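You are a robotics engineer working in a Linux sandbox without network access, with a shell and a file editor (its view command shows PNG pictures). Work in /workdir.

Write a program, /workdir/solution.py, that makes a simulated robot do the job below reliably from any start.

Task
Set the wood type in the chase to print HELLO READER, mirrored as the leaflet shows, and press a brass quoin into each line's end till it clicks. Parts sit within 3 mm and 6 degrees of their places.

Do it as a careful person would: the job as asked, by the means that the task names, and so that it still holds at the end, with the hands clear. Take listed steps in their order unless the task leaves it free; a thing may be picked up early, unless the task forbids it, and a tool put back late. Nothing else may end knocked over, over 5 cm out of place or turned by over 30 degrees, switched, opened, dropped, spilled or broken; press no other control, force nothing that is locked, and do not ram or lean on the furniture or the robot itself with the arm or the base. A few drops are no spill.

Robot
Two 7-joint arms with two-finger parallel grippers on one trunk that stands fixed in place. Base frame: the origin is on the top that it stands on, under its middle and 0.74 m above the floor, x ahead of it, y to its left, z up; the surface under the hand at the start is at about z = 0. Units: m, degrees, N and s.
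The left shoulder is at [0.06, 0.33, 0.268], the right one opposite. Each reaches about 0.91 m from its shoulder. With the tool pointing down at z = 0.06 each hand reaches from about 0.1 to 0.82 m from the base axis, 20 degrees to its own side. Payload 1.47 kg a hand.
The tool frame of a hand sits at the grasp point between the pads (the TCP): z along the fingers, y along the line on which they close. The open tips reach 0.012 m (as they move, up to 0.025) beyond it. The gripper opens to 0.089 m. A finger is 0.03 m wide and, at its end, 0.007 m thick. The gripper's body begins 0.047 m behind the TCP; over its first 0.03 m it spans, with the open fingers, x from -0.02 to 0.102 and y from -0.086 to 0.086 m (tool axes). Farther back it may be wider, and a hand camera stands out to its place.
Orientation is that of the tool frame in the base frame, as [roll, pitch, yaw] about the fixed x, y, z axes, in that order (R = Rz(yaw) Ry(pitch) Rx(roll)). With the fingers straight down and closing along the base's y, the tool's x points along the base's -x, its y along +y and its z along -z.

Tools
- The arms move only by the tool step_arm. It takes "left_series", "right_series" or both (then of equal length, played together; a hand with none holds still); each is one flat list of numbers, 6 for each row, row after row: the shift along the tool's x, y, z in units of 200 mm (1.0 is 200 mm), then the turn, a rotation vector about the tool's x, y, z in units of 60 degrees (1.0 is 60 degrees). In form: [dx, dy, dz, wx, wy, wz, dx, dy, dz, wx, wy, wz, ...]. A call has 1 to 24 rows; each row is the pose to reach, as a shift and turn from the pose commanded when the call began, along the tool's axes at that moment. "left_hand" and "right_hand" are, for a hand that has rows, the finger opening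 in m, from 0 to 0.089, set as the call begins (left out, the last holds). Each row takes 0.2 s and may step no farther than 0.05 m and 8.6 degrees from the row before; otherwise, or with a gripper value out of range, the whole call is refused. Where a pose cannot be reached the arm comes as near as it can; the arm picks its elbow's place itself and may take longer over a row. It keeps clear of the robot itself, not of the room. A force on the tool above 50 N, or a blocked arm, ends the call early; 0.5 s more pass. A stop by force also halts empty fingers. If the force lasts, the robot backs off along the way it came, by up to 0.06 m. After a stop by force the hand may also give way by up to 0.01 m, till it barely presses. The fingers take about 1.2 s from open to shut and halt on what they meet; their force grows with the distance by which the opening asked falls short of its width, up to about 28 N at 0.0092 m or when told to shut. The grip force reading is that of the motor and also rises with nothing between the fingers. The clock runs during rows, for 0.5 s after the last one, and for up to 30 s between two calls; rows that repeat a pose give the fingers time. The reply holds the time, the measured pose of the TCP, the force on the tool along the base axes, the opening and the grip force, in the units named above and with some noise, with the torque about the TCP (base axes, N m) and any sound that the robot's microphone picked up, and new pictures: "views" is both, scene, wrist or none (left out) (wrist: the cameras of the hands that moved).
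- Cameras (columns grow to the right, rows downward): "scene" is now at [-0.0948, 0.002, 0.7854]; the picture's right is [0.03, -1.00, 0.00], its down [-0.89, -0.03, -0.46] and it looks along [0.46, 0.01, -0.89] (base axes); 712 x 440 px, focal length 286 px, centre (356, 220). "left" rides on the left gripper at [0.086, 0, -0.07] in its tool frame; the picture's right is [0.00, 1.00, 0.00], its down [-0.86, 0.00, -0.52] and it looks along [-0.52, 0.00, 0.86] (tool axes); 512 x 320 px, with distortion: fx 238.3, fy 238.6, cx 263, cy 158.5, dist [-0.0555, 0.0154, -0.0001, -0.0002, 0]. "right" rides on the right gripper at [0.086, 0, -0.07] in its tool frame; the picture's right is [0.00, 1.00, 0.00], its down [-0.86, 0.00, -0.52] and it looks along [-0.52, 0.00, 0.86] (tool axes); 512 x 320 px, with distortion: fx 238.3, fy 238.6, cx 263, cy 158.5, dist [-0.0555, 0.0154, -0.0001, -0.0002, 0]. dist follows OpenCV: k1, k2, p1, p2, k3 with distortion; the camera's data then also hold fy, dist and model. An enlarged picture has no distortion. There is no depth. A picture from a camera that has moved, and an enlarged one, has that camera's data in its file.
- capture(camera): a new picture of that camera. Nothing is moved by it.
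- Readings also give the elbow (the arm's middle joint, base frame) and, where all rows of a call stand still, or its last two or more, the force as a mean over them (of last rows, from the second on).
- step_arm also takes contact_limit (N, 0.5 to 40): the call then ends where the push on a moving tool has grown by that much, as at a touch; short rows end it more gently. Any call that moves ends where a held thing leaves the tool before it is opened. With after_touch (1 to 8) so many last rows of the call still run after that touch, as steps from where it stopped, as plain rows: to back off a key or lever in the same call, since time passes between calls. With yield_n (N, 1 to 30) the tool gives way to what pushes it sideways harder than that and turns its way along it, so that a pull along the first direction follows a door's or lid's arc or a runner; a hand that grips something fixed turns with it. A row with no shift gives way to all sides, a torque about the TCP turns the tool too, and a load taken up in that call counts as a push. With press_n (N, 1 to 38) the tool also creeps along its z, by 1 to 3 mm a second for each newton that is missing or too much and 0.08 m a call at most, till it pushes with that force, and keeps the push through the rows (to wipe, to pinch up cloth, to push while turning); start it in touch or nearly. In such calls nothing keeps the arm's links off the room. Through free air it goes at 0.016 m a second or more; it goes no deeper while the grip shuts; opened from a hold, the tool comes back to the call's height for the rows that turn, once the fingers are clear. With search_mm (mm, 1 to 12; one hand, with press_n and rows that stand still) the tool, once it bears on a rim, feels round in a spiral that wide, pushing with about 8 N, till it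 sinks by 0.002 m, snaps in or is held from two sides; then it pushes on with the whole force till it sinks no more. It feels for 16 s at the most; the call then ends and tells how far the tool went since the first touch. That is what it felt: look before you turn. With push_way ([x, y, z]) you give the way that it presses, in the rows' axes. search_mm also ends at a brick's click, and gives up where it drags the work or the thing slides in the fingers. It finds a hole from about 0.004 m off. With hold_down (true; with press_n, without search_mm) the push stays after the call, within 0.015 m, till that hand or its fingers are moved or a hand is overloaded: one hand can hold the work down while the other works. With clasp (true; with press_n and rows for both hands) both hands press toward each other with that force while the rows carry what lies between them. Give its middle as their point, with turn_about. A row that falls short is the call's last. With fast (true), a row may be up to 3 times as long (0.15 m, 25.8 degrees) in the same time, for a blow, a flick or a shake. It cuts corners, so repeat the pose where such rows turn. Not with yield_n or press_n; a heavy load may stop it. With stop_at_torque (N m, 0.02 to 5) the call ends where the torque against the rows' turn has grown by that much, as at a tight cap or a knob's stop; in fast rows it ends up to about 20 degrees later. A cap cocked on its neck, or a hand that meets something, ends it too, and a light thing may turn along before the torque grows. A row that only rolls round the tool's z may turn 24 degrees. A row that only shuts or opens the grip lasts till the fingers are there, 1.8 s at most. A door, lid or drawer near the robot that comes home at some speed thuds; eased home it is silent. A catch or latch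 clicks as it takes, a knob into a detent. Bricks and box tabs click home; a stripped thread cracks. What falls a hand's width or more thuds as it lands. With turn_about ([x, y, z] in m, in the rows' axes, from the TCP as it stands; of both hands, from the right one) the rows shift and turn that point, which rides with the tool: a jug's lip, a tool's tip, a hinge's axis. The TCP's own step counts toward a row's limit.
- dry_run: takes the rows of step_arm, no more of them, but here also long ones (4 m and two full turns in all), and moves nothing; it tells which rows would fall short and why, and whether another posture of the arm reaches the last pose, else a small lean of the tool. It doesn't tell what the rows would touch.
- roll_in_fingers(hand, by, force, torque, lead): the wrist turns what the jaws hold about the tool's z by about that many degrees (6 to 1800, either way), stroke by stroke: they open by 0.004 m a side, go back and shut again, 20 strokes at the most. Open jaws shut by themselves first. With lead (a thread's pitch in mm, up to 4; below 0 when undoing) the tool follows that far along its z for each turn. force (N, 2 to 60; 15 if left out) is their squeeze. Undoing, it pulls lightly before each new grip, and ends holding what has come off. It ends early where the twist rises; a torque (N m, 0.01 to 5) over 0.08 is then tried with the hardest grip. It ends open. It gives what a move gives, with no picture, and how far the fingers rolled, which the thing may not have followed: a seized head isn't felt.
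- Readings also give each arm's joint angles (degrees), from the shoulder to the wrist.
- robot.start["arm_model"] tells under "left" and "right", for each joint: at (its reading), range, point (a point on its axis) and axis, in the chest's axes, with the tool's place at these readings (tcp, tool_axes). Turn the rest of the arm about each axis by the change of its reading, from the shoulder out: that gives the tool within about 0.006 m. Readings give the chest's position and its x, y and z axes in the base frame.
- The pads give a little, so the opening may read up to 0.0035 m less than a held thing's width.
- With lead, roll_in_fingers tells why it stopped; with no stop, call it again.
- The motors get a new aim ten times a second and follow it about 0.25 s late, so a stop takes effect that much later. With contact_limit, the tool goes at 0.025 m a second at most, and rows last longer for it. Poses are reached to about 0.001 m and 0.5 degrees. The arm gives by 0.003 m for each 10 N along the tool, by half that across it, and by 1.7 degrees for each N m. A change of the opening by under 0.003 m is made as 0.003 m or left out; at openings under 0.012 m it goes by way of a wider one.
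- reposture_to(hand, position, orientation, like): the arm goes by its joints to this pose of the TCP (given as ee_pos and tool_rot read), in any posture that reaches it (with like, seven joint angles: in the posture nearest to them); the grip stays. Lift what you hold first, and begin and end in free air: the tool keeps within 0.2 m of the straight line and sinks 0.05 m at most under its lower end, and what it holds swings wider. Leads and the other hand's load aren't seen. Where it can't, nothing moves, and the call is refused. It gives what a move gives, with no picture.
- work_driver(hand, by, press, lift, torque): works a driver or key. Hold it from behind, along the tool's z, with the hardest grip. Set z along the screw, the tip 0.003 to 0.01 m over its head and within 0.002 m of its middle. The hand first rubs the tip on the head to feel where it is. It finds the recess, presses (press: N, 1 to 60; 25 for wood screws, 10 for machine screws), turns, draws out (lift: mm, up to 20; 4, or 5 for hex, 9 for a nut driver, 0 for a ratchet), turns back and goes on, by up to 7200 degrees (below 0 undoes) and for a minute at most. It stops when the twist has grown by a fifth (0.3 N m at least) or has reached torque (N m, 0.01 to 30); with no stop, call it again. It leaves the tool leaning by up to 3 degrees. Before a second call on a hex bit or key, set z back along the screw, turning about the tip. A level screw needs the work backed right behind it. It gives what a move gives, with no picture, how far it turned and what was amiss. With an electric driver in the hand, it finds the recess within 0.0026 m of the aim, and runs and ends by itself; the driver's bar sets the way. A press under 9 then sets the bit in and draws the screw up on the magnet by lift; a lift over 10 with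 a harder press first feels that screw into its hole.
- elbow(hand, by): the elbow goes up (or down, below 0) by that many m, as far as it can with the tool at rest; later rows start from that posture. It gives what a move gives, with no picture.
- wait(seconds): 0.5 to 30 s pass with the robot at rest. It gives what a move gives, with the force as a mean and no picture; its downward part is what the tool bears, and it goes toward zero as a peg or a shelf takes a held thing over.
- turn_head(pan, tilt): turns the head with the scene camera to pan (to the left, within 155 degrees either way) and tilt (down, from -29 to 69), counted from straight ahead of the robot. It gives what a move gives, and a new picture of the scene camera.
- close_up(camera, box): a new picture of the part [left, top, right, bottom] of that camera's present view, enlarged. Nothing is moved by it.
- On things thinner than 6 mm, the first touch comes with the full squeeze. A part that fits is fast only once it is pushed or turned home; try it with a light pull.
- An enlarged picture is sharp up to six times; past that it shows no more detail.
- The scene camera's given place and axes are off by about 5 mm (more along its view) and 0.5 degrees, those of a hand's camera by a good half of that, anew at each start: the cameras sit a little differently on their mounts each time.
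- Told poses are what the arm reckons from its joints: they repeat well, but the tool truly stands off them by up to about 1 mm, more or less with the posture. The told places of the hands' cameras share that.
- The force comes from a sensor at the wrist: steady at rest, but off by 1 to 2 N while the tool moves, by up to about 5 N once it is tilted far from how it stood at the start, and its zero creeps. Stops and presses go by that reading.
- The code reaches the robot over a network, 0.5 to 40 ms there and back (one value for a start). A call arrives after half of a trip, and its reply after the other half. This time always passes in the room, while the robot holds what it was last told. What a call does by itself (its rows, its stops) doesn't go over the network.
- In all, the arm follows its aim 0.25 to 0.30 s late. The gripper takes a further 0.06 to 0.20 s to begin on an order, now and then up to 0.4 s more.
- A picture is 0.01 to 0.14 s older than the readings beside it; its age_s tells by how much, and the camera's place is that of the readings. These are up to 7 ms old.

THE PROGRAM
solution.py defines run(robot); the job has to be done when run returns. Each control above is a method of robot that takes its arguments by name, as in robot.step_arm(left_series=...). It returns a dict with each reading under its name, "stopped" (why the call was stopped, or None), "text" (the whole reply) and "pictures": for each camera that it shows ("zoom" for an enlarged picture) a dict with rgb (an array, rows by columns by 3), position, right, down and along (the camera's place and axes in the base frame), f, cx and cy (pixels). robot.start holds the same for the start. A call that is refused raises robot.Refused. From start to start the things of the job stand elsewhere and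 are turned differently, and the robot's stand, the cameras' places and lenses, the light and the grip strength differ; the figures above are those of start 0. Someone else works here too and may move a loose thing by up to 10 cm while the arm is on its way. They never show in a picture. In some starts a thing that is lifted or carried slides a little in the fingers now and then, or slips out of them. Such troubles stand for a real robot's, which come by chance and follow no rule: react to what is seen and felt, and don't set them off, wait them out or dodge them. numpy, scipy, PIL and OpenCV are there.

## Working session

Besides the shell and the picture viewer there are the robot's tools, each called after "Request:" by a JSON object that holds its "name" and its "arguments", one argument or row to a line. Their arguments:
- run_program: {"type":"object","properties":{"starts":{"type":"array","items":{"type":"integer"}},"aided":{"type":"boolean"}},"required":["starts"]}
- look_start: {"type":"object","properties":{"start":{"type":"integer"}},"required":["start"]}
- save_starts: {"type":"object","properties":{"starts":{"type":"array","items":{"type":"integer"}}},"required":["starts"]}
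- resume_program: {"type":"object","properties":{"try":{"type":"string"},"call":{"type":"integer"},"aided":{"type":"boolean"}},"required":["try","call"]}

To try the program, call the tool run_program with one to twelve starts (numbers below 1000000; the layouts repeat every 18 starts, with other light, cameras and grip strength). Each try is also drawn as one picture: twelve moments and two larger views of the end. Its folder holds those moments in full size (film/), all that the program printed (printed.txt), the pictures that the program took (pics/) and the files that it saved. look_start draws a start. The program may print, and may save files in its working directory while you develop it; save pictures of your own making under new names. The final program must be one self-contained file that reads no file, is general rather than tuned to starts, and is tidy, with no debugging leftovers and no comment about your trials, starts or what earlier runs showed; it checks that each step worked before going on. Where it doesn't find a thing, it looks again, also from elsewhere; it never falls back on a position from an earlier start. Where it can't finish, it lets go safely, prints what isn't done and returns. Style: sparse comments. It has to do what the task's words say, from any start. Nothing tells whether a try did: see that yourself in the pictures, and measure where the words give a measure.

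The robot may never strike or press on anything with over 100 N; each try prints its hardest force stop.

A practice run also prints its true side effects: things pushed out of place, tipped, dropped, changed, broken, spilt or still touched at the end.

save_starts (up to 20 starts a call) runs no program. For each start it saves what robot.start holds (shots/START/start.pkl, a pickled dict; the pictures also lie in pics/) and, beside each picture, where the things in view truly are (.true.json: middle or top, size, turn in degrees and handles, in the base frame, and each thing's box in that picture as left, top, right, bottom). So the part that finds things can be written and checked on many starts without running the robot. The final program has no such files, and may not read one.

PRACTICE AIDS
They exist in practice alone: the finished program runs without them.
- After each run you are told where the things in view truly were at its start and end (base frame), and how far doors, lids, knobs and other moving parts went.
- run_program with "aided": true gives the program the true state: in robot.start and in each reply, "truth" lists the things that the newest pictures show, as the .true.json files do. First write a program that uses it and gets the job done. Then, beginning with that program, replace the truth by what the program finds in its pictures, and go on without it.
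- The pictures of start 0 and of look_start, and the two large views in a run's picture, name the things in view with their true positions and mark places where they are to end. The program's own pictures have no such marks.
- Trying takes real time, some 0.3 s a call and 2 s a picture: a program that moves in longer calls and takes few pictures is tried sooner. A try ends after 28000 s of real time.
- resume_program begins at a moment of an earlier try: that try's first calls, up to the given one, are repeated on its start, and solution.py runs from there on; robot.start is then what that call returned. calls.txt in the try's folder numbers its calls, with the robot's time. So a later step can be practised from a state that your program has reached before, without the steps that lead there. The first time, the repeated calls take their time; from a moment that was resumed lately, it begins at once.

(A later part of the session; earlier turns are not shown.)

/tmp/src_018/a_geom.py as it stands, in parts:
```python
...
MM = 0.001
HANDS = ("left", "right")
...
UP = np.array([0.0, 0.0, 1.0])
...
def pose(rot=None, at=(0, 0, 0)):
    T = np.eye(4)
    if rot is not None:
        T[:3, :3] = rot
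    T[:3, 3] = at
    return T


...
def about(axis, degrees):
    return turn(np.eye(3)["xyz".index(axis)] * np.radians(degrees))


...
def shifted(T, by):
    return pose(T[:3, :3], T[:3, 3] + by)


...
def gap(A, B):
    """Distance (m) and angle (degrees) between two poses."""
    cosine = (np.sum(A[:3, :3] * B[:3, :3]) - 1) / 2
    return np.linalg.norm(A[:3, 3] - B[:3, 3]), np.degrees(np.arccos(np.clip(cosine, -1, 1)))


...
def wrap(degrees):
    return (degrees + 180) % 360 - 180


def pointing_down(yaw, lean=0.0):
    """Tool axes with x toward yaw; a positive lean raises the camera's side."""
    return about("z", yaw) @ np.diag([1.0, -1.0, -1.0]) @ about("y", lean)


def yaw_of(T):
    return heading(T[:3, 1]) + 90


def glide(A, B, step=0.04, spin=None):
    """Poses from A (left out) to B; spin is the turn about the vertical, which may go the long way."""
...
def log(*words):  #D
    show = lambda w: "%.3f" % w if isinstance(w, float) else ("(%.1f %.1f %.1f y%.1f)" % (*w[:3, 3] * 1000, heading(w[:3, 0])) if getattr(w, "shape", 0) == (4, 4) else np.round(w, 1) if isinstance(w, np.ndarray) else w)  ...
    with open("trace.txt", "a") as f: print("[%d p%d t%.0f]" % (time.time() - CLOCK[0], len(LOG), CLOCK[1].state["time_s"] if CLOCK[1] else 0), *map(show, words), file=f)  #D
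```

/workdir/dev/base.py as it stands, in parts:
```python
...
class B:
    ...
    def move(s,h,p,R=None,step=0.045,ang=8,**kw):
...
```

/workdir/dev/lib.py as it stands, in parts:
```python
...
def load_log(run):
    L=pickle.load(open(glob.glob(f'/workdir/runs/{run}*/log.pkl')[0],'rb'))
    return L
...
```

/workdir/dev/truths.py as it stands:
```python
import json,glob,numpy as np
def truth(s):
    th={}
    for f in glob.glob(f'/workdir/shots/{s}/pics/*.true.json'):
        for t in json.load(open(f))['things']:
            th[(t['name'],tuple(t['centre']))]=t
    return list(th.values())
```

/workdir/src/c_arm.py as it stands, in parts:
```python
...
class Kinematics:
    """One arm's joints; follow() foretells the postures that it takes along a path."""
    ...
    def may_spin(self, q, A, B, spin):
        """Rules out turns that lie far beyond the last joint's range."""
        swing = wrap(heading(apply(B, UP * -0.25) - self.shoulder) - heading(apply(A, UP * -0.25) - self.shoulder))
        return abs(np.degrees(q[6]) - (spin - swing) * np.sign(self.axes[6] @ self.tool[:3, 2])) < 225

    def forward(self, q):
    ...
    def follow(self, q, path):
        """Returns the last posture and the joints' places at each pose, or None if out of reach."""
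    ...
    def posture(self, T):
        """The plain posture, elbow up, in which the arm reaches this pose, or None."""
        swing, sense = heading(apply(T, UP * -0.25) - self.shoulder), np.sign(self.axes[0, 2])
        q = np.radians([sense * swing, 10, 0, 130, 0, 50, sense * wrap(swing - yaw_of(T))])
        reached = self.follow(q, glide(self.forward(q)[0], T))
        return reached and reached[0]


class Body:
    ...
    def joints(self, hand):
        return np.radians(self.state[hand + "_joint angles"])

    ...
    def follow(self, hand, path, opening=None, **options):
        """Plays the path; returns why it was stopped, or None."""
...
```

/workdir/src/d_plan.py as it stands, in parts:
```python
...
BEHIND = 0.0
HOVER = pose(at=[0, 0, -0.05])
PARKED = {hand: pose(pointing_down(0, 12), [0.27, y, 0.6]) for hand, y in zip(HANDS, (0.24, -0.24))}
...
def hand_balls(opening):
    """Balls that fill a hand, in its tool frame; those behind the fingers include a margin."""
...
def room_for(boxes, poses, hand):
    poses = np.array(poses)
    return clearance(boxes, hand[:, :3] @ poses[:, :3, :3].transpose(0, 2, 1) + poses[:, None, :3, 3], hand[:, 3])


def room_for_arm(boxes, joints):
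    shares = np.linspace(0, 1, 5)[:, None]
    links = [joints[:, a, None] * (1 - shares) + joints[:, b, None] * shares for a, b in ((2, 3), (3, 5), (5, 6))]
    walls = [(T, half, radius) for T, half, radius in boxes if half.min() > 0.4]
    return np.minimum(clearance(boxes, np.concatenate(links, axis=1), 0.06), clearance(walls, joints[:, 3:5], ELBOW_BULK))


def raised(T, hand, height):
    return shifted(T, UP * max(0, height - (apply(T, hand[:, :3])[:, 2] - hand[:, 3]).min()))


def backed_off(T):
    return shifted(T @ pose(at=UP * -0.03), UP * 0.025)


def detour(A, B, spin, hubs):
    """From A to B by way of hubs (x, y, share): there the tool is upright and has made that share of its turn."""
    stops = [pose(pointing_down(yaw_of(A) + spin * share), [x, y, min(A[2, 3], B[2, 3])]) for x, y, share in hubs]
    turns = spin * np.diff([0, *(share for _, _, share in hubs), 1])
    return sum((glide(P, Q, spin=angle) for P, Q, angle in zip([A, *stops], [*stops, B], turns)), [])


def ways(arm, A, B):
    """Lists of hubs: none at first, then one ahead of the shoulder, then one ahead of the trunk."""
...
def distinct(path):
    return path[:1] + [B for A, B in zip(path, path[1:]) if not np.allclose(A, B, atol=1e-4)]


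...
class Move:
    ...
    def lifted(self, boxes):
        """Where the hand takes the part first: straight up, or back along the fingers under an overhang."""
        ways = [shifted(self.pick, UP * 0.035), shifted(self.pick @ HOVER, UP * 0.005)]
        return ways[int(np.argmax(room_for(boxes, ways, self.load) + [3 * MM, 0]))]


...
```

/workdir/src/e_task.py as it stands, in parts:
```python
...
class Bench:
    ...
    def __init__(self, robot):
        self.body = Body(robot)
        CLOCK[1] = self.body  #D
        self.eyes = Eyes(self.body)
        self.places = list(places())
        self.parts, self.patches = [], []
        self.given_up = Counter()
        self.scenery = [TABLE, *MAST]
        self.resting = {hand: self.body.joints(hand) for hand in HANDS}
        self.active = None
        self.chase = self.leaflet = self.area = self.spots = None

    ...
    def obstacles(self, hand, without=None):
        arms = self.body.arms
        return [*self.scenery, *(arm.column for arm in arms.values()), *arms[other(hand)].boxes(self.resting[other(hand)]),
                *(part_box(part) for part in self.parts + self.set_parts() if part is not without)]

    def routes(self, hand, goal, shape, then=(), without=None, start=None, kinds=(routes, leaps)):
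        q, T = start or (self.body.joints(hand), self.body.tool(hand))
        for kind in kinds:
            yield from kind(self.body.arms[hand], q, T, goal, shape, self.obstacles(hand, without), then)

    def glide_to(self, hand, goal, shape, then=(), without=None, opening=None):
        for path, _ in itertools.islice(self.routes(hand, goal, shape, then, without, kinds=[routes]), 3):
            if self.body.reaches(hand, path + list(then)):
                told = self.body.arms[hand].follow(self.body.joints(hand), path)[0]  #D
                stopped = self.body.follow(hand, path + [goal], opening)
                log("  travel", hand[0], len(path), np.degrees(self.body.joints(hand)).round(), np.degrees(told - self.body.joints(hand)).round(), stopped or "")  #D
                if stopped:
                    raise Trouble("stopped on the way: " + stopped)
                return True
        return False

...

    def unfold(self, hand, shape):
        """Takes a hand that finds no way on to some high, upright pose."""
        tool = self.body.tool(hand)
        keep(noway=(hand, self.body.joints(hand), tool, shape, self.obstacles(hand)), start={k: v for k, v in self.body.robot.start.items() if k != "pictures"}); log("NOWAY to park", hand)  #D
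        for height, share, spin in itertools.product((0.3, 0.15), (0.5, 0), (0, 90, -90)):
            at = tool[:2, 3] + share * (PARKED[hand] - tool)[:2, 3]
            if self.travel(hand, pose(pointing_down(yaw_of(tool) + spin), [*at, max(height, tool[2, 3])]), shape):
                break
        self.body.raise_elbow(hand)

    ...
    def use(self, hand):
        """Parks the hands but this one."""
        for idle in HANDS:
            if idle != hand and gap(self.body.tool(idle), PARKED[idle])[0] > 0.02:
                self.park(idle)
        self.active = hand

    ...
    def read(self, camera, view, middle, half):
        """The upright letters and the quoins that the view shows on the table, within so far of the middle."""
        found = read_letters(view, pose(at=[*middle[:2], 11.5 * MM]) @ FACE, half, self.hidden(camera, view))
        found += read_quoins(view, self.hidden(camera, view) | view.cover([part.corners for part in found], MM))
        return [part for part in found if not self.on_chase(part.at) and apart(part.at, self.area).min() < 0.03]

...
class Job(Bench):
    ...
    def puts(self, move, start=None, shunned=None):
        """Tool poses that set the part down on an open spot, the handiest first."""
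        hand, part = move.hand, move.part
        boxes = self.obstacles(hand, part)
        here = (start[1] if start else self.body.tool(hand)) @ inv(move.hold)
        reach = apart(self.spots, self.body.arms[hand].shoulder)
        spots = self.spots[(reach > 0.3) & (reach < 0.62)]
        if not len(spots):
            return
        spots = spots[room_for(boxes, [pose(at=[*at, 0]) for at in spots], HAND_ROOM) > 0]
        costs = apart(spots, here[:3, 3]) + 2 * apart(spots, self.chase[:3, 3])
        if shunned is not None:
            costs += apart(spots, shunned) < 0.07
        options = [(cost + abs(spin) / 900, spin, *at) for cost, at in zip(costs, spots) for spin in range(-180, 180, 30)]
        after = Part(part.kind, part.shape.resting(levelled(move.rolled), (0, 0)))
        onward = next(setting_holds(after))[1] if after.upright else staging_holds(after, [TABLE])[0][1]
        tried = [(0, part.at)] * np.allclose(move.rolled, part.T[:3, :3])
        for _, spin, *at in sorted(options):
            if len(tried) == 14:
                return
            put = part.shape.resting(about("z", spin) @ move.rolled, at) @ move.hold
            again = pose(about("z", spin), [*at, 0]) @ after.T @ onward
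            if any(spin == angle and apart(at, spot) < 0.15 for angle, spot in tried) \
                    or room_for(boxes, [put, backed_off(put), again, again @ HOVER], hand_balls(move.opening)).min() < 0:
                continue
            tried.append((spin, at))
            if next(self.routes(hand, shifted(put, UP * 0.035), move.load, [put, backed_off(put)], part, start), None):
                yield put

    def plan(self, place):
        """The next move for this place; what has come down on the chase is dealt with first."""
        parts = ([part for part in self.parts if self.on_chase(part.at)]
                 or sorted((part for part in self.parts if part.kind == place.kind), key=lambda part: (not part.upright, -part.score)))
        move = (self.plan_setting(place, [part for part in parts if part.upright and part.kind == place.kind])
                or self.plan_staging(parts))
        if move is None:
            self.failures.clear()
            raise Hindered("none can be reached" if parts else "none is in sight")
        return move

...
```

```bash
cd /workdir/dev; cat > n1.py <<'EOF'
from lib import *
run=sys.argv[1]
L=load_log(run)
N=[l for l in L if 'noway' in l]
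print(len(N))
for l in N[:int(sys.argv[2])]:
    hand,q,tool,shape,boxes=l['noway']
    arm=Kinematics(l['start'],hand)
    print(hand,np.degrees(q).round(),tool[:3,3],round(yaw_of(tool)),tool[:3,2],'room',room_for(boxes,[tool,PARKED[hand]],shape), 'arm', room_for_arm([b for b in boxes if b is not arm.column], arm.forward(q)[1][None]))
    print('fk err',gap(arm.forward(q)[0],tool), 'limits',np.degrees(arm.limits).round())
EOF
python n1.py 023_start135 4; python n1.py 023_start65 2; cat mock.py; cat plan_test.py
```

```text
15
left [ 94.  35. -29. 176. -11. -83.  13.] [0.19 0.   0.07] -72 [ 0.25 -0.77 -0.59] room [0.   0.01] arm [-0.01]
fk err (np.float64(0.0005481864393543906), np.float64(0.06151814201881032)) limits [[-171.  -62.  -70.    1. -100.  -91. -171.]
 [ 171.   90.   70.  177.  100.  174.  171.]]
left [ 89.  33. -24. 176. -10. -82.  10.] [0.19 0.   0.07] -72 [ 0.25 -0.77 -0.59] room [0.   0.01] arm [-0.01]
fk err (np.float64(0.0006664017309189164), np.float64(0.06331598721916314)) limits [[-171.  -62.  -70.    1. -100.  -91. -171.]
 [ 171.   90.   70.  177.  100.  174.  171.]]
left [ 80.  32. -15. 176.  -9. -81.   4.] [0.19 0.   0.07] -72 [ 0.25 -0.77 -0.59] room [0.   0.01] arm [-0.02]
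fk err (np.float64(0.00019436011669099392), np.float64(0.07833794867637821)) limits [[-171.  -62.  -70.    1. -100.  -91. -171.]
 [ 171.   90.   70.  177.  100.  174.  171.]]
left [ 80.  32. -15. 176.  -9. -81.   4.] [0.19 0.   0.07] -72 [ 0.25 -0.77 -0.59] room [0.   0.01] arm [-0.02]
fk err (np.float64(0.0003019436678721126), np.float64(0.07987767727480681)) limits [[-171.  -62.  -70.    1. -100.  -91. -171.]
 [ 171.   90.   70.  177.  100.  174.  171.]]
3
right [148.  16.  -4. 138. -62.  62. 151.] [-0.13  0.01  0.06] 42 [ 0.6   0.54 -0.59] room [0.01 0.01] arm [0.01]
fk err (np.float64(0.0004313506586801067), np.float64(0.04735676729225495)) limits [[-171.  -62.  -70.    1. -100.  -91. -171.]
 [ 171.   90.   70.  177.  100.  174.  171.]]
right [148.  16.  -4. 138. -62.  63. 151.] [-0.13  0.01  0.06] 42 [ 0.6   0.54 -0.59] room [0.01 0.01] arm [0.01]
fk err (np.float64(0.0002286116937425976), np.float64(0.07980502954399356)) limits [[-171.  -62.  -70.    1. -100.  -91. -171.]
 [ 171.   90.   70.  177.  100.  174.  171.]]
from lib import *
import os
os.makedirs('/tmp/mock',exist_ok=True); os.chdir('/tmp/mock')
class Refused(Exception): pass
class Robot:
    Refused=Refused
    def __init__(s,start):
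        s.start=pickle.load(open(f'/workdir/shots/{start}/start.pkl','rb')); s.st=dict(s.start)
        s.K={h:Kinematics(s.start,h) for h in HANDS}; s.q={h:np.radians(s.start[h+'_joint angles']) for h in HANDS}
        s.T={h:s.K[h].forward(s.q[h])[0] for h in HANDS}; s.calls=0; s.width=None
    def state(s,stopped=None):
        for h in HANDS:
            s.st[h+'_ee_pos']=s.T[h][:3,3].tolist(); s.st[h+'_tool_rot']=Rotation.from_matrix(s.T[h][:3,:3]).as_euler('xyz',degrees=True).tolist(); s.st[h+'_joint angles']=np.degrees(s.q[h]).tolist()
        s.st.update(stopped=stopped,text='click',heard='snap'); s.calls+=1
        return dict(s.st)
    def step_arm(s,**o):
        for h in HANDS:
            if h+'_series' in o:
                rows=np.array(o[h+'_series']).reshape(-1,6); assert len(rows)<=24
                path=[s.T[h]@pose(turn(np.radians(r[3:]*60)),r[:3]*0.2) for r in rows]
                for A,B in zip([s.T[h]]+path,path):
                    d,a=gap(A,B); assert d<=0.05 and a<=8.6,(d,a)
                f=s.K[h].follow(s.q[h],path)
                if f is None:
                    import traceback; n=max(k for k in range(len(path)) if k==0 or s.K[h].follow(s.q[h],path[:k])); print('   mock: unreachable',[x.name for x in traceback.extract_stack()][-6:-1],n,len(path),np.degrees(s.K[h].follow(s.q[h],path[:n])[0]).round(),path[n][:3,3]); return s.state('blocked')
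                s.q[h]=f[0]; s.T[h]=path[-1]; s.st['time_s']+=0.5+0.2*len(rows)
                if h+'_hand' in o:
                    want=o[h+'_hand']; shut=s.width is not None and want<s.width-0.005
                    s.st[h+'_opening']=s.width if shut else want; s.st[h+'_gripper_force']=25 if shut else 0
        return s.state()
    def reposture_to(s,hand,position,orientation,like):
        s.q[hand]=np.radians(like); s.T[hand]=pose(Rotation.from_euler('xyz',orientation,degrees=True).as_matrix(),position); s.st['time_s']+=5
        print('   leap',hand,np.round(position,2),np.round(like)); return s.state()
    def dry_run(s,**o): return dict(text='ok')
    def elbow(s,hand,by):
        K=s.K[hand]; q=s.q[hand]
        for _ in range(200):
            T,p,a=K.forward(q); J=np.vstack([np.cross(a,T[:3,3]-p).T,a.T]); n=np.linalg.svd(J)[2][-1]
            z=[K.forward(q+n*d)[1][3,2] for d in (-0.02,0,0.02)]
            if np.argmax(z)==1: break
            f=K.follow(q+n*0.02*(np.argmax(z)-1),[s.T[hand]])
            if f is None: break
            q=f[0]
        s.q[hand]=q; return s.state()
from mock import *
import sys
OYAW=float(os.environ.get('OYAW',0))
def true_parts(s):
    out=[]
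    for t in truth(s):
        n=t['name'].split()
        if 'block' in n: out.append(Part(n[1].upper(),SHAPES[n[1].upper()].resting(about('z',t['yaw']),t['centre']),1,0.0003))
        if 'quoin' in n:
            foot=about('z',t['yaw'])[:,0]; out.append(Part(QUOIN,SHAPES[QUOIN].resting(np.array([UP,np.cross(-foot,UP),-foot]).T,t['centre']),1,0.0003))
    if s==11 and not any(p.kind=='O' for p in out): out.append(Part('O',SHAPES['O'].resting(about('z',OYAW),(float(os.environ.get('OX',-0.116)),float(os.environ.get('OY',0.019)))),1,0.0003))
    return out
class Mock(Job):
    def find_chase(s):
        views={'scene':View(s.body.robot.start['pictures']['scene'],I4)}; v=views['scene']
        s.chase,q=max([fit_outline(v,CHASE_OUTLINE,T,ON_TABLE,(8,5,3)) for T in chase_guesses(v)],key=lambda f:f[1]); return views
    def calibrate(s,hand):
        s.use(hand); middle=apply(s.chase,UP*RIM); n=[]
        for goal in s.calibration_poses(hand):
            if len(n)<3 and s.travel(hand,goal,hand_balls(OPEN),opening=OPEN): n.append(round(yaw_of(goal)))
        s.note.append('%s%s'%(hand[0],n))
    def settle_in(s):
        s.eyes.look=lambda *a: View(s.body.robot.start['pictures']['scene'],I4); Job.settle_in(s)
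    def search(s,point=None):
        if s.truth: s.parts,s.truth=s.truth,None
    def approach(s,move):
        s.use(move.hand); s.body.robot.width=move.width
        if not s.travel(move.hand,move.pick@HOVER,hand_balls(move.opening),[move.pick],move.part,move.opening): s.failures+=[(move.hand,move.pick)]*2; s.note.append('NOWAY'); return False
        s.note.append('%s%s%s'%(move.part.kind[0],move.hand[0],'' if move.rolled is None else '*%.0f'%np.degrees(np.arcsin(move.pick[2,0])))+('' if move.opening-move.width>0.01 else 'n'))
        return True
    def glide_to(s,hand,goal,shape,*a,**k):
        f=s.body.follow
        def spy(h,path,*b,**kw):
            if s.held:
                z=max((T@inv(s.held.hold))[2,3] for T in path)
                if z>0.1: s.note.append('^%.0f'%(z*100))  # HEIGHTS
            return f(h,path,*b,**kw)
        s.body.follow=spy
        try: return Job.glide_to(s,hand,goal,shape,*a,**k)
        finally: s.body.follow=f
    def sight(s,move,place): return s.chase
    def check_place(s,hand,place): place.part=Part(place.kind,s.chase@place.T)
    def proofread(s,row):
        line=apply(s.chase,rectangle(SLOTS[row],0.03)); hand=s.hands_for(line.mean(0))[0]
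        if not any(s.aim(hand,line.mean(0),[y],(15,0),0.26) for y in yaw_of(s.body.tool(hand))+np.array([0,90,180,270])): s.note.append('NOPROOF')
        return []
    def advance(s,place):
        if not any(p.kind==place.kind for p in s.parts): place.part=Part(place.kind,s.chase@place.T); s.note.append('-'); return
        t=time.time(); Job.advance(s,place)
        if time.time()-t>5: s.note.append('(%.0fs)'%(time.time()-t))
if __name__=='__main__':
  for s in map(int,sys.argv[1:]) if len(sys.argv)>1 else range(18):
    r=Robot(s); j=Mock(r); j.truth=true_parts(s); j.note=[]; t=time.time()
    try: j.do(); j.use(None)
    except Trouble as e: j.note.append('TROUBLE %s'%e)
    print(s,' '.join(j.note),'| %.0fs calls %d sim %.0f'%(time.time()-t,r.calls,r.st['time_s']),flush=True)
```

```bash
cd /workdir/dev; cat > n2.py <<'EOF'
from lib import *
np.set_printoptions(precision=3)
L=load_log(sys.argv[1])
l=[l for l in L if 'noway' in l][0]
hand,q,tool,shape,boxes=l['noway']
arm=Kinematics(l['start'],hand)
bx=[b for b in boxes if b is not arm.column]
pts=arm.forward(q)[1]
print(pts)
for i,b in enumerate(boxes):
    r=room_for_arm([b],pts[None])[0]; h=room_for([b],[tool],shape)[0]
    if min(r,h)<0.012: print(i,b[0][:3,3],b[1],b[2],r,h)
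A,B=tool,PARKED[hand]
print('posture',np.degrees(arm.posture(B)).round())
short = wrap(yaw_of(B) - yaw_of(A))
for hubs, spin in itertools.product(ways(arm,A,B), (short, short - np.copysign(360, short))):
    if not arm.may_spin(q,A,B,spin): continue
    for height in (0.045,):
        tops = raised(A, shape, height), raised(B, shape, height)
        path = distinct([A] + glide(A, tops[0]) + detour(*tops, spin, hubs) + glide(tops[1], B))[1:]
        f=arm.follow(q,path)
        if f is None:
            n=max(k for k in range(len(path)) if k==0 or arm.follow(q,path[:k])); n=(n,len(path),np.degrees(arm.follow(q,path[:n])[0]).round() if n else None)
        print(hubs,round(spin),height,'hand %.3f'%room_for(boxes,path,shape).min(), n if f is None else 'links %.3f'%room_for_arm(bx,f[1]).min())
side = -np.sign(arm.shoulder[1])
for height, spin in itertools.product((0.12, 0.17, 0.21), (120, 30)):
    lane = [pose(pointing_down(side * (swing - spin)), arm.shoulder * [1, 1, 0] + about("z", side * swing)[:, 0] * radius) for swing, radius in ((25, 0.3), (85, 0.21), (135, 0.24))]
    stops = ([A] if A[0, 3] <= BEHIND else lane) + ([B] if B[0, 3] <= BEHIND else lane[::-1])
    start, *stops = (raised(T, shape, height) for T in stops)
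    print(height,spin,[arm.posture(T) is not None for T in stops],room_for(boxes,[start,*stops],shape),bool(next(routes(arm,q,A,start,shape,boxes),None)), room_for(boxes,[A]+glide(A,start),shape))
EOF
python n2.py 023_start135 | head -40; python n2.py 023_start65
```

```text
[[0.06  0.33  0.268]
 [0.06  0.33  0.268]
 [0.048 0.163 0.508]
 [0.07  0.123 0.482]
 [0.103 0.062 0.448]
 [0.128 0.238 0.155]
 [0.149 0.116 0.158]]
18 [0.06  0.33  0.084] [0.    0.    0.184] 0.068 -0.013252788469098914 0.004210229188410061
posture [ 29. -31.   1.  80.  -6. 120.  26.]
() 72 0.045 hand 0.000 (1, 16, array([ 94.,  34., -29., 176., -11., -82.,  13.]))
((0.4, np.float64(0.29718), 0.5),) 72 0.045 hand 0.003 (1, 25, array([ 94.,  34., -29., 176., -11., -82.,  13.]))
((0.4, np.float64(0.29718), 0), (0.4, np.float64(0.29718), 1)) 72 0.045 hand 0.004 (1, 36, array([ 94.,  34., -29., 176., -11., -82.,  13.]))
((0.4, np.float64(0.29718), 0),) 72 0.045 hand 0.004 (1, 25, array([ 94.,  34., -29., 176., -11., -82.,  13.]))
((0.4, np.float64(0.29718), 1),) 72 0.045 hand 0.002 (1, 28, array([ 94.,  34., -29., 176., -11., -82.,  13.]))
((0.33, 0, 0.5),) 72 0.045 hand 0.004 (5, 26, array([104.,  -2., -37., 171.,  16., -22.,  -8.]))
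((0.33, 0, 0), (0.33, 0, 1)) 72 0.045 hand 0.004 (4, 35, array([ 92.,   1., -47., 170., -37., -26.,  12.]))
((0.33, 0, 0),) 72 0.045 hand 0.004 (4, 24, array([ 92.,   1., -47., 170., -37., -26.,  12.]))
((0.33, 0, 1),) 72 0.045 hand 0.004 (1, 29, array([ 94.,  34., -29., 176., -11., -82.,  13.]))
0.12 120 [True, True, True, True, True] [0.012 0.012 0.012 0.012 0.012 0.012] False [0.004 0.005 0.01  0.012 0.012 0.012 0.012 0.012 0.012 0.012 0.012 0.012 0.012 0.012 0.012 0.012 0.012 0.012 0.012 0.012 0.012 0.012 0.012 0.012 0.012 0.012 0.012]
0.12 30 [True, True, True, True, True] [0.012 0.012 0.012 0.012 0.012 0.012] False [0.004 0.006 0.01  0.012 0.012 0.012 0.012 0.012 0.012 0.012 0.012 0.012 0.012 0.012 0.012]
0.17 120 [True, True, True, True, True] [0.012 0.012 0.012 0.012 0.012 0.012] False [0.004 0.005 0.01  0.012 0.012 0.012 0.012 0.012 0.012 0.012 0.012 0.012 0.012 0.012 0.012 0.012 0.012 0.012 0.012 0.012 0.012 0.012 0.012 0.012 0.012 0.012 0.012]
0.17 30 [True, True, True, True, True] [0.012 0.012 0.012 0.012 0.012 0.012] False [0.004 0.006 0.011 0.012 0.012 0.012 0.012 0.012 0.012 0.012 0.012 0.012 0.012 0.012 0.012]
0.21 120 [True, True, True, True, True] [0.012 0.012 0.012 0.012 0.012 0.012] False [0.004 0.005 0.01  0.012 0.012 0.012 0.012 0.012 0.012 0.012 0.012 0.012 0.012 0.012 0.012 0.012 0.012 0.012 0.012 0.012 0.012 0.012 0.012 0.012 0.012 0.012 0.012]
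0.21 30 [True, True, True, True, True] [0.012 0.012 0.012 0.012 0.012 0.012] False [0.004 0.006 0.012 0.012 0.012 0.012 0.012 0.012 0.012 0.012 0.012 0.012 0.012 0.012 0.012]
[[ 0.06  -0.33   0.268]
 [ 0.06  -0.33   0.268]
 [-0.008 -0.287  0.55 ]
 [-0.049 -0.258  0.536]
 [-0.105 -0.218  0.57 ]
 [-0.224 -0.126  0.262]
 [-0.22  -0.072  0.151]]
1 [-0.013  0.     0.092] [0.087 0.025 0.007] 0.003 0.012 0.009201183078223034
posture [ 29. -31.   1.  80.  -6. 120.  26.]
() -42 0.045 hand -0.016 links 0.012
0.12 120 [True, True, True] [0.012 0.012 0.012 0.012] False [ 0.009 -0.009 -0.004  0.012]
0.12 30 [True, True, True] [0.012 0.012 0.012 0.012] False [ 0.009 -0.009 -0.004  0.012]
0.17 120 [True, True, True] [0.012 0.012 0.012 0.012] False [ 0.009 -0.009 -0.     0.012  0.012]
0.17 30 [True, True, True] [0.012 0.012 0.012 0.012] False [ 0.009 -0.009 -0.     0.012  0.012]
0.21 120 [True, True, True] [0.012 0.012 0.012 0.012] False [ 0.009 -0.009  0.002  0.012  0.012  0.012]
0.21 30 [True, True, True] [0.012 0.012 0.012 0.012] False [ 0.009 -0.009  0.002  0.012  0.012  0.012]
```

```bash
cd /workdir/dev; cat > n3.py <<'EOF'
from lib import *
np.set_printoptions(precision=3)
L=load_log('023_start65')
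l=[l for l in L if 'noway' in l][0]
hand,q,tool,shape,boxes=l['noway']
arm=Kinematics(l['start'],hand)
for back in (0,0.01,0.02,0.03,0.045):
  A=tool@pose(at=UP*-back)
  for sh in (hand_balls(0.042),shape):
    print(back,room_for(boxes,[A]+glide(A,shifted(A,UP*0.1),0.01),sh), arm.follow(q,[A]+glide(A,shifted(A,UP*0.1))) is not None)
EOF
python n3.py; cat ../src/a_geom.py | sed -n 1,130p
```

```text
0 [ 0.006 -0.    -0.006 -0.013 -0.011 -0.007 -0.003  0.004  0.012  0.012  0.012] True
0 [ 0.009  0.002 -0.005 -0.009 -0.007 -0.004 -0.004  0.002  0.011  0.012  0.012] True
0.01 [ 0.006 -0.    -0.007 -0.007 -0.005 -0.002  0.003  0.007  0.012  0.012  0.012  0.012] True
0.01 [ 0.009  0.003 -0.003 -0.003 -0.003  0.002  0.002  0.005  0.012  0.012  0.012  0.012] True
0.02 [ 0.006 -0.    -0.001 -0.001  0.004  0.009  0.012  0.012  0.012  0.012  0.012] True
0.02 [0.009 0.003 0.003 0.003 0.007 0.008 0.011 0.012 0.012 0.012 0.012] True
0.03 [0.007 0.005 0.005 0.007 0.012 0.012 0.012 0.012 0.012 0.012 0.012] True
0.03 [0.01  0.009 0.009 0.011 0.012 0.012 0.012 0.012 0.012 0.012 0.012] True
0.045 [0.012 0.012 0.012 0.012 0.012 0.012 0.012 0.012 0.012 0.012 0.012] True
0.045 [0.012 0.012 0.012 0.012 0.012 0.012 0.012 0.012 0.012 0.012 0.012] True
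"""Sets HELLO READER in the chase, mirrored, and locks each line with a brass quoin."""
import contextlib
import functools
import itertools
from collections import Counter

import cv2
import numpy as np
from scipy.ndimage import map_coordinates, percentile_filter
from scipy.spatial.transform import Rotation

MM = 0.001
HANDS = ("left", "right")
CAMERAS = ("scene", *HANDS)
UP = np.array([0.0, 0.0, 1.0])


class Trouble(Exception):
    """A step did not work; the part in work is looked for and tried anew."""


class Hindered(Trouble):
    """No move is open at all."""


# ---------------------------------------------------------------- poses

def pose(rot=None, at=(0, 0, 0)):
    T = np.eye(4)
    if rot is not None:
        T[:3, :3] = rot
    T[:3, 3] = at
    return T


def turn(vector):
    return cv2.Rodrigues(np.asarray(vector, float))[0]


def rotvec(rot):
    return Rotation.from_matrix(rot).as_rotvec()


def about(axis, degrees):
    return turn(np.eye(3)["xyz".index(axis)] * np.radians(degrees))


def inv(T):
    return pose(T[:3, :3].T, -T[:3, :3].T @ T[:3, 3])


def apply(T, points):
    return np.asarray(points, float) @ T[:3, :3].T + T[:3, 3]


def shifted(T, by):
    return pose(T[:3, :3], T[:3, 3] + by)


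def nudged(T, twist):
    """T shifted by twist[:3] and turned in place by twist[3:], both in base axes."""
    return pose(turn(twist[3:]) @ T[:3, :3], T[:3, 3] + twist[:3])


def gap(A, B):
    """Distance (m) and angle (degrees) between two poses."""
    cosine = (np.sum(A[:3, :3] * B[:3, :3]) - 1) / 2
    return np.linalg.norm(A[:3, 3] - B[:3, 3]), np.degrees(np.arccos(np.clip(cosine, -1, 1)))


def unit(v):
    return v / np.maximum(np.linalg.norm(v, axis=-1, keepdims=True), 1e-12)


def apart(a, b):
    return np.linalg.norm(np.asarray(a)[..., :2] - np.asarray(b)[..., :2], axis=-1)


def levelled(rot):
    """These axes, tipped till the steepest of them is vertical."""
    steepest = rot[:, np.abs(rot[2]).argmax()]
    return Rotation.align_vectors([UP * np.sign(steepest[2])], [steepest])[0].as_matrix() @ rot


def heading(v):
    return np.degrees(np.arctan2(v[1], v[0]))


def wrap(degrees):
    return (degrees + 180) % 360 - 180


def pointing_down(yaw, lean=0.0):
    """Tool axes with x toward yaw; a positive lean raises the camera's side."""
    return about("z", yaw) @ np.diag([1.0, -1.0, -1.0]) @ about("y", lean)


def yaw_of(T):
    return heading(T[:3, 1]) + 90


def glide(A, B, step=0.04, spin=None):
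    """Poses from A (left out) to B; spin is the turn about the vertical, which may go the long way."""
    if spin is None:
        spin = wrap(yaw_of(B) - yaw_of(A))
    rest = rotvec(A[:3, :3].T @ about("z", -spin) @ B[:3, :3])
    angle = np.linalg.norm(np.degrees(A[:3, :3] @ rest) + UP * spin)
    n = max(1, int(np.ceil(max(gap(A, B)[0] / step, angle / 7.0, abs(spin) / 7.0))))
    return [pose(about("z", spin * t) @ A[:3, :3] @ turn(rest * t), A[:3, 3] + (B[:3, 3] - A[:3, 3]) * t)
            for t in np.arange(1, n + 1) / n]


def box_points(lo, hi, spacing):
    lo, hi = np.asarray(lo, float), np.asarray(hi, float)
    ticks = [np.linspace(a, b, int(np.ceil((b - a) / spacing)) + 1) for a, b in zip(lo, hi)]
    grid = np.stack(np.meshgrid(*ticks, indexing="ij"), -1).reshape(-1, 3)
    return grid[(np.isclose(grid, lo) | np.isclose(grid, hi)).any(1)]


def corners(lo, hi):
    return np.array(list(itertools.product(*zip(lo, hi))), float)

import pickle, time  #D
LOG, CLOCK = [], [time.time(), None]  #D
def keep(**item):  #D
    item["view"] = dict(item["view"], rgb=cv2.imencode(".png", item["view"]["rgb"])[1]) if "view" in item else None  #D
    LOG.append(item)  #D
def log(*words):  #D
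    show = lambda w: "%.3f" % w if isinstance(w, float) else ("(%.1f %.1f %.1f y%.1f)" % (*w[:3, 3] * 1000, heading(w[:3, 0])) if getattr(w, "shape", 0) == (4, 4) else np.round(w, 1) if isinstance(w, np.ndarray) else w)  #D
    with open("trace.txt", "a") as f: print("[%d p%d t%.0f]" % (time.time() - CLOCK[0], len(LOG), CLOCK[1].state["time_s"] if CLOCK[1] else 0), *map(show, words), file=f)  #D
```

```bash
cd /workdir; cp -r src /tmp/src_023; python - <<'EOF'
import re
def sub(f,a,b):
    t=open(f).read(); assert t.count(a)==1,(f,a,t.count(a)); open(f,'w').write(t.replace(a,b))
sub('src/d_plan.py','''        return ways[int(np.argmax(room_for(boxes, ways, self.load) + [3 * MM, 0]))]''',
'''        rooms = [room_for(boxes, [shifted(T, UP * rise) for rise in (0, 0.02, 0.04)], self.load).min() for T in ways]
        return ways[int(rooms[1] > rooms[0] + 3 * MM)]''')
sub('src/e_task.py','''        self.active = None
''','''        self.trails = {hand: [] for hand in HANDS}
        self.active = None
''')
sub('src/e_task.py','''                stopped = self.body.follow(hand, path + [goal], opening)
''','''                self.trails[hand] = path
                stopped = self.body.follow(hand, path + [goal], opening)
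''')
sub('src/e_task.py','''    def unfold(self, hand, shape):
        """Takes a hand that finds no way on to some high, upright pose."""
        tool = self.body.tool(hand)
''','''    def retrace(self, hand, shape):
        """Goes back along the hand's last path till a way to its parking place is open; gives whether it did."""
        tool, q, trail = self.body.tool(hand), self.body.joints(hand), self.trails[hand]
        if not trail:
            return False
        nearest = np.argmin([np.dot(gap(tool, T), (1, 0.005)) for T in trail])
        path = glide(tool, trail[nearest], 0.015) + trail[:nearest][::-1]
        rooms = room_for(self.obstacles(hand), [tool, *path], shape)
        for count in range(1, len(path) + 1, 3):
            reached = self.body.arms[hand].follow(q, path[:count])
            if reached is None or rooms[:count + 1].min() < min(rooms[0], 0):
                break
            if next(self.routes(hand, PARKED[hand], shape, start=(reached[0], path[count - 1])), None):
                log("  retrace", count)  #D
                self.trails[hand] = []
                return not self.body.follow(hand, path[:count])
        return False

    def unfold(self, hand, shape):
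        """Takes a hand that finds no way on back the way it came, or to some high, upright pose."""
        tool = self.body.tool(hand)
''')
sub('src/e_task.py','''log("NOWAY to park", hand)  #D
''','''log("NOWAY to park", hand)  #D
        if self.retrace(hand, shape):
            return
''')
sub('src/e_task.py','''            if next(self.routes(hand, shifted(put, UP * 0.035), move.load, [put, backed_off(put)], part, start), None):
                yield put
''','''            route = next(self.routes(hand, shifted(put, UP * 0.035), move.load, [put, backed_off(put)], part, start), None)
            if route and next(self.routes(hand, PARKED[hand], empty, (), part, (route[1], backed_off(put))), None):
                yield put
''')
sub('src/e_task.py','''room_for(boxes, [put, backed_off(put), again, again @ HOVER], hand_balls(move.opening)).min() < 0:''','''room_for(boxes, [put, backed_off(put), again, again @ HOVER], empty).min() < 0:''')
sub('src/e_task.py','''        boxes = self.obstacles(hand, part)
        here = ''','''        boxes, empty = self.obstacles(hand, part), hand_balls(move.opening)
        here = ''')
sub('src/e_task.py','''            self.failures.clear()
''','''            self.failures.clear()
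            self.use(None)
''')
EOF
python build.py; cd dev; (OYAW=42 timeout 550 python plan_test.py 11 9 0 1 2 3 4 5 6 > /tmp/pt1.txt 2>&1 &) ; timeout 550 python plan_test.py 7 8 10 12 13 14 15 16 17; cat /tmp/pt1.txt
```

```text
1980 lines
   mock: unreachable ['advance', 'set_down', 'go', 'follow', 'step'] 6 7 [  38.   18.  -13.  153.   74.   68. -171.] [0.2  0.07 0.02]
7 l[90, 0, 270] r[270, 0, 90] Hr Er Lr Lr Or qr*-10 (6s) qr*0 ql*-20 ^13 (7s) ql Rl El Al Dl El Rr*-20 Rr qr*-20 qr | 34s calls 197 sim 367
8 l[89, -1, 269] r[269, -1, 89] Hl El Ll Ll Ol ql*-20 ql Rl Er Ar Dr Er*-10 Er Rr qr*-20 ^13 (6s) qr | 19s calls 180 sim 345
   mock: unreachable ['advance', 'pick', 'go', 'follow', 'step'] 5 6 [ 35. -34.  41. 177.  39.  37.  70.] [0.16 0.13 0.04]
the H of HELLO: the fingers met something
10 l[90, 0, 270] r[270, 0, 90] Hl Hl El Ll Ll Oln ql*-20 (5s) ql Rl El Al Dl El Rr qr*-20 qr | 24s calls 182 sim 374
12 l[89, -1, 269] r[269, 89, 169] Hl NOWAY Er Lr Lr Or*0 Or ql*-20n ql Rl*0 Rl Er Al Dl Er Rr*0 Rr qr*0 qr*-20 qr | 18s calls 221 sim 452
13 l[90, 0, -90] r[-90, 0, 90] Hl El Ll Ll Ol qr*-20 (9s) qr Rr Er Ar Dl Eln Rl ql*-20 ^13 ql | 22s calls 175 sim 332
   mock: unreachable ['advance', 'set_down', 'go', 'follow', 'step'] 6 7 [  30.   18.   -9.  152.   69.   68. -170.] [ 0.21 -0.08  0.02]
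   mock: unreachable ['set_down', 'set_down', 'go', 'follow', 'step'] 6 7 [ 11.  27.  54. 156. -95.  83. 170.] [ 0.33 -0.15  0.02]
14 l[90, 0, 270] r[270, 0, 90] Hr Er Lr Lr Or ql*-20 ^13 ql Rl El Al Dl Er Rr qr*-20 ^13 (12s) qr | 27s calls 176 sim 349
15 l[134, 44, -46] r[-46, 44, 134] Hl ^13 El Ll Ll*-10 Ll Ol qr*-20 (7s) qr Rr Er Ar Dr El*-10 El Rr qr*-20 qr | 25s calls 198 sim 404
   mock: unreachable ['advance', 'pick', 'go', 'follow', 'step'] 5 6 [ 39. -30. -32. 177. -29.  33. -57.] [ 0.27 -0.26  0.04]
the O of HELLO: the fingers met something
16 l[134, 44, -46] r[-46, 44, 134] Hl*-10 Hl El Ll Lr Or Or ql*-28 ql Rl Er Ar Dl Er Rr qr*0 qr*-20 qr*-0 qr | 29s calls 217 sim 440
17 l[90, 0, 270] r[270, 0, 90] Hl El Ll Ll Ol ql*-20 ql Rl El Al Dl Er*0 Er Rr ql*0 ql*-20 ^13 ql | 17s calls 188 sim 354
   leap left [0.08 0.12 0.15] [ 85. -54.  -0. 171.  -0.  62. 120.]
   leap left [-0.11  0.16  0.15] [135. -44.  -0. 167.  -0.  57. 120.]
   leap left [-0.14  0.05  0.15] [143. -16.  -2. 150. -37.  54. 117.]
   leap left [-0.11  0.16  0.16] [135. -45.  -0. 165.  -0.  60. 120.]
   leap left [0.08 0.12 0.16] [ 85. -55.  -0. 170.  -0.  65. 120.]
   leap left [0.33 0.2  0.16] [ 25. -29.  -0. 156.  -0.  53. 120.]
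11 l[135, 45, -45] r[-45, 135, 215] Hr Er Lr Lr Ol*28 ^13 ^12 (20s) Or qr*-20 qr Rr El Al*0 Al*-0 Al Dl El Rl qr*-20 qr | 46s calls 217 sim 436
9 l[90, 0, -90] r[-90, 0, 90] Hl El Ll Lr Or ql*54 ql Rl El Al Dl El Rr*-20 Rr qr*-20 qr | 27s calls 188 sim 369
0 l[90, 0, -90] r[-90, 0, 90] Hl El Ll Ll Or*-10 Or qr*0 qr*-20 ^13 qr Rr Er Ar Dr Er Rr*0 Rr ql*-20 (10s) ql | 22s calls 204 sim 418
   mock: unreachable ['advance', 'set_down', 'go', 'follow', 'step'] 6 7 [  39.   18.  -14.  153.   76.   68. -170.] [ 0.22 -0.06  0.02]
1 l[90, 0, 270] r[270, 0, 90] Hl El Ll Ll Ol ql*-20 ^22 (8s) ql Rl El Ar Dr Er Rr ^13 qr*0 qr*-20 (9s) qr | 36s calls 186 sim 356
2 l[135, 45, -45] r[-45, 45, 135] Hl Er Lr Lr Or qr*-20 qr Rr Er Ar Dr Er*0 Er Rl qr*-20 qr | 16s calls 180 sim 349
3 l[135, 45, -45] r[-45, 45, 135] Hl El ^13 Ll Lr Ol*0 (5s) Ol qr*-20 qr Rr Er Al Dl El Rl qr*-20 qr | 27s calls 189 sim 383
4 l[90, 0, 270] r[270, 0, 90] Hr Er Lr Lr Or ql*0 ql*-20 ql Rl El Ar Dr Er Rr qr*-20 ^13 (7s) qr | 21s calls 180 sim 341
5 l[90, 0, -90] r[-90, 0, 90] Hl El Ll Ll Or qr*0 qr*-20 qr Rr Er Ar Dr Er Rr qr*-20 ql | 16s calls 182 sim 352
```

```bash
cd /workdir; cat /tmp/pt1.txt | tail -3; grep -n "retrace" src/e_task.py | head
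```

```text
4 l[90, 0, 270] r[270, 0, 90] Hr Er Lr Lr Or ql*0 ql*-20 ql Rl El Ar Dr Er Rr qr*-20 ^13 (7s) qr | 21s calls 180 sim 341
5 l[90, 0, -90] r[-90, 0, 90] Hl El Ll Ll Or qr*0 qr*-20 qr Rr Er Ar Dr Er Rr qr*-20 ql | 16s calls 182 sim 352
6 l[90, 0, 270] r[270, 0, 90] Hr Er Lr Lr Orn qr*-20 qr Rr Er Ar Dl El Rl NOWAY qr*-20 qr | 11s calls 173 sim 327
88:    def retrace(self, hand, shape):
101:                log("  retrace", count)  #D
110:        if self.retrace(hand, shape):
```

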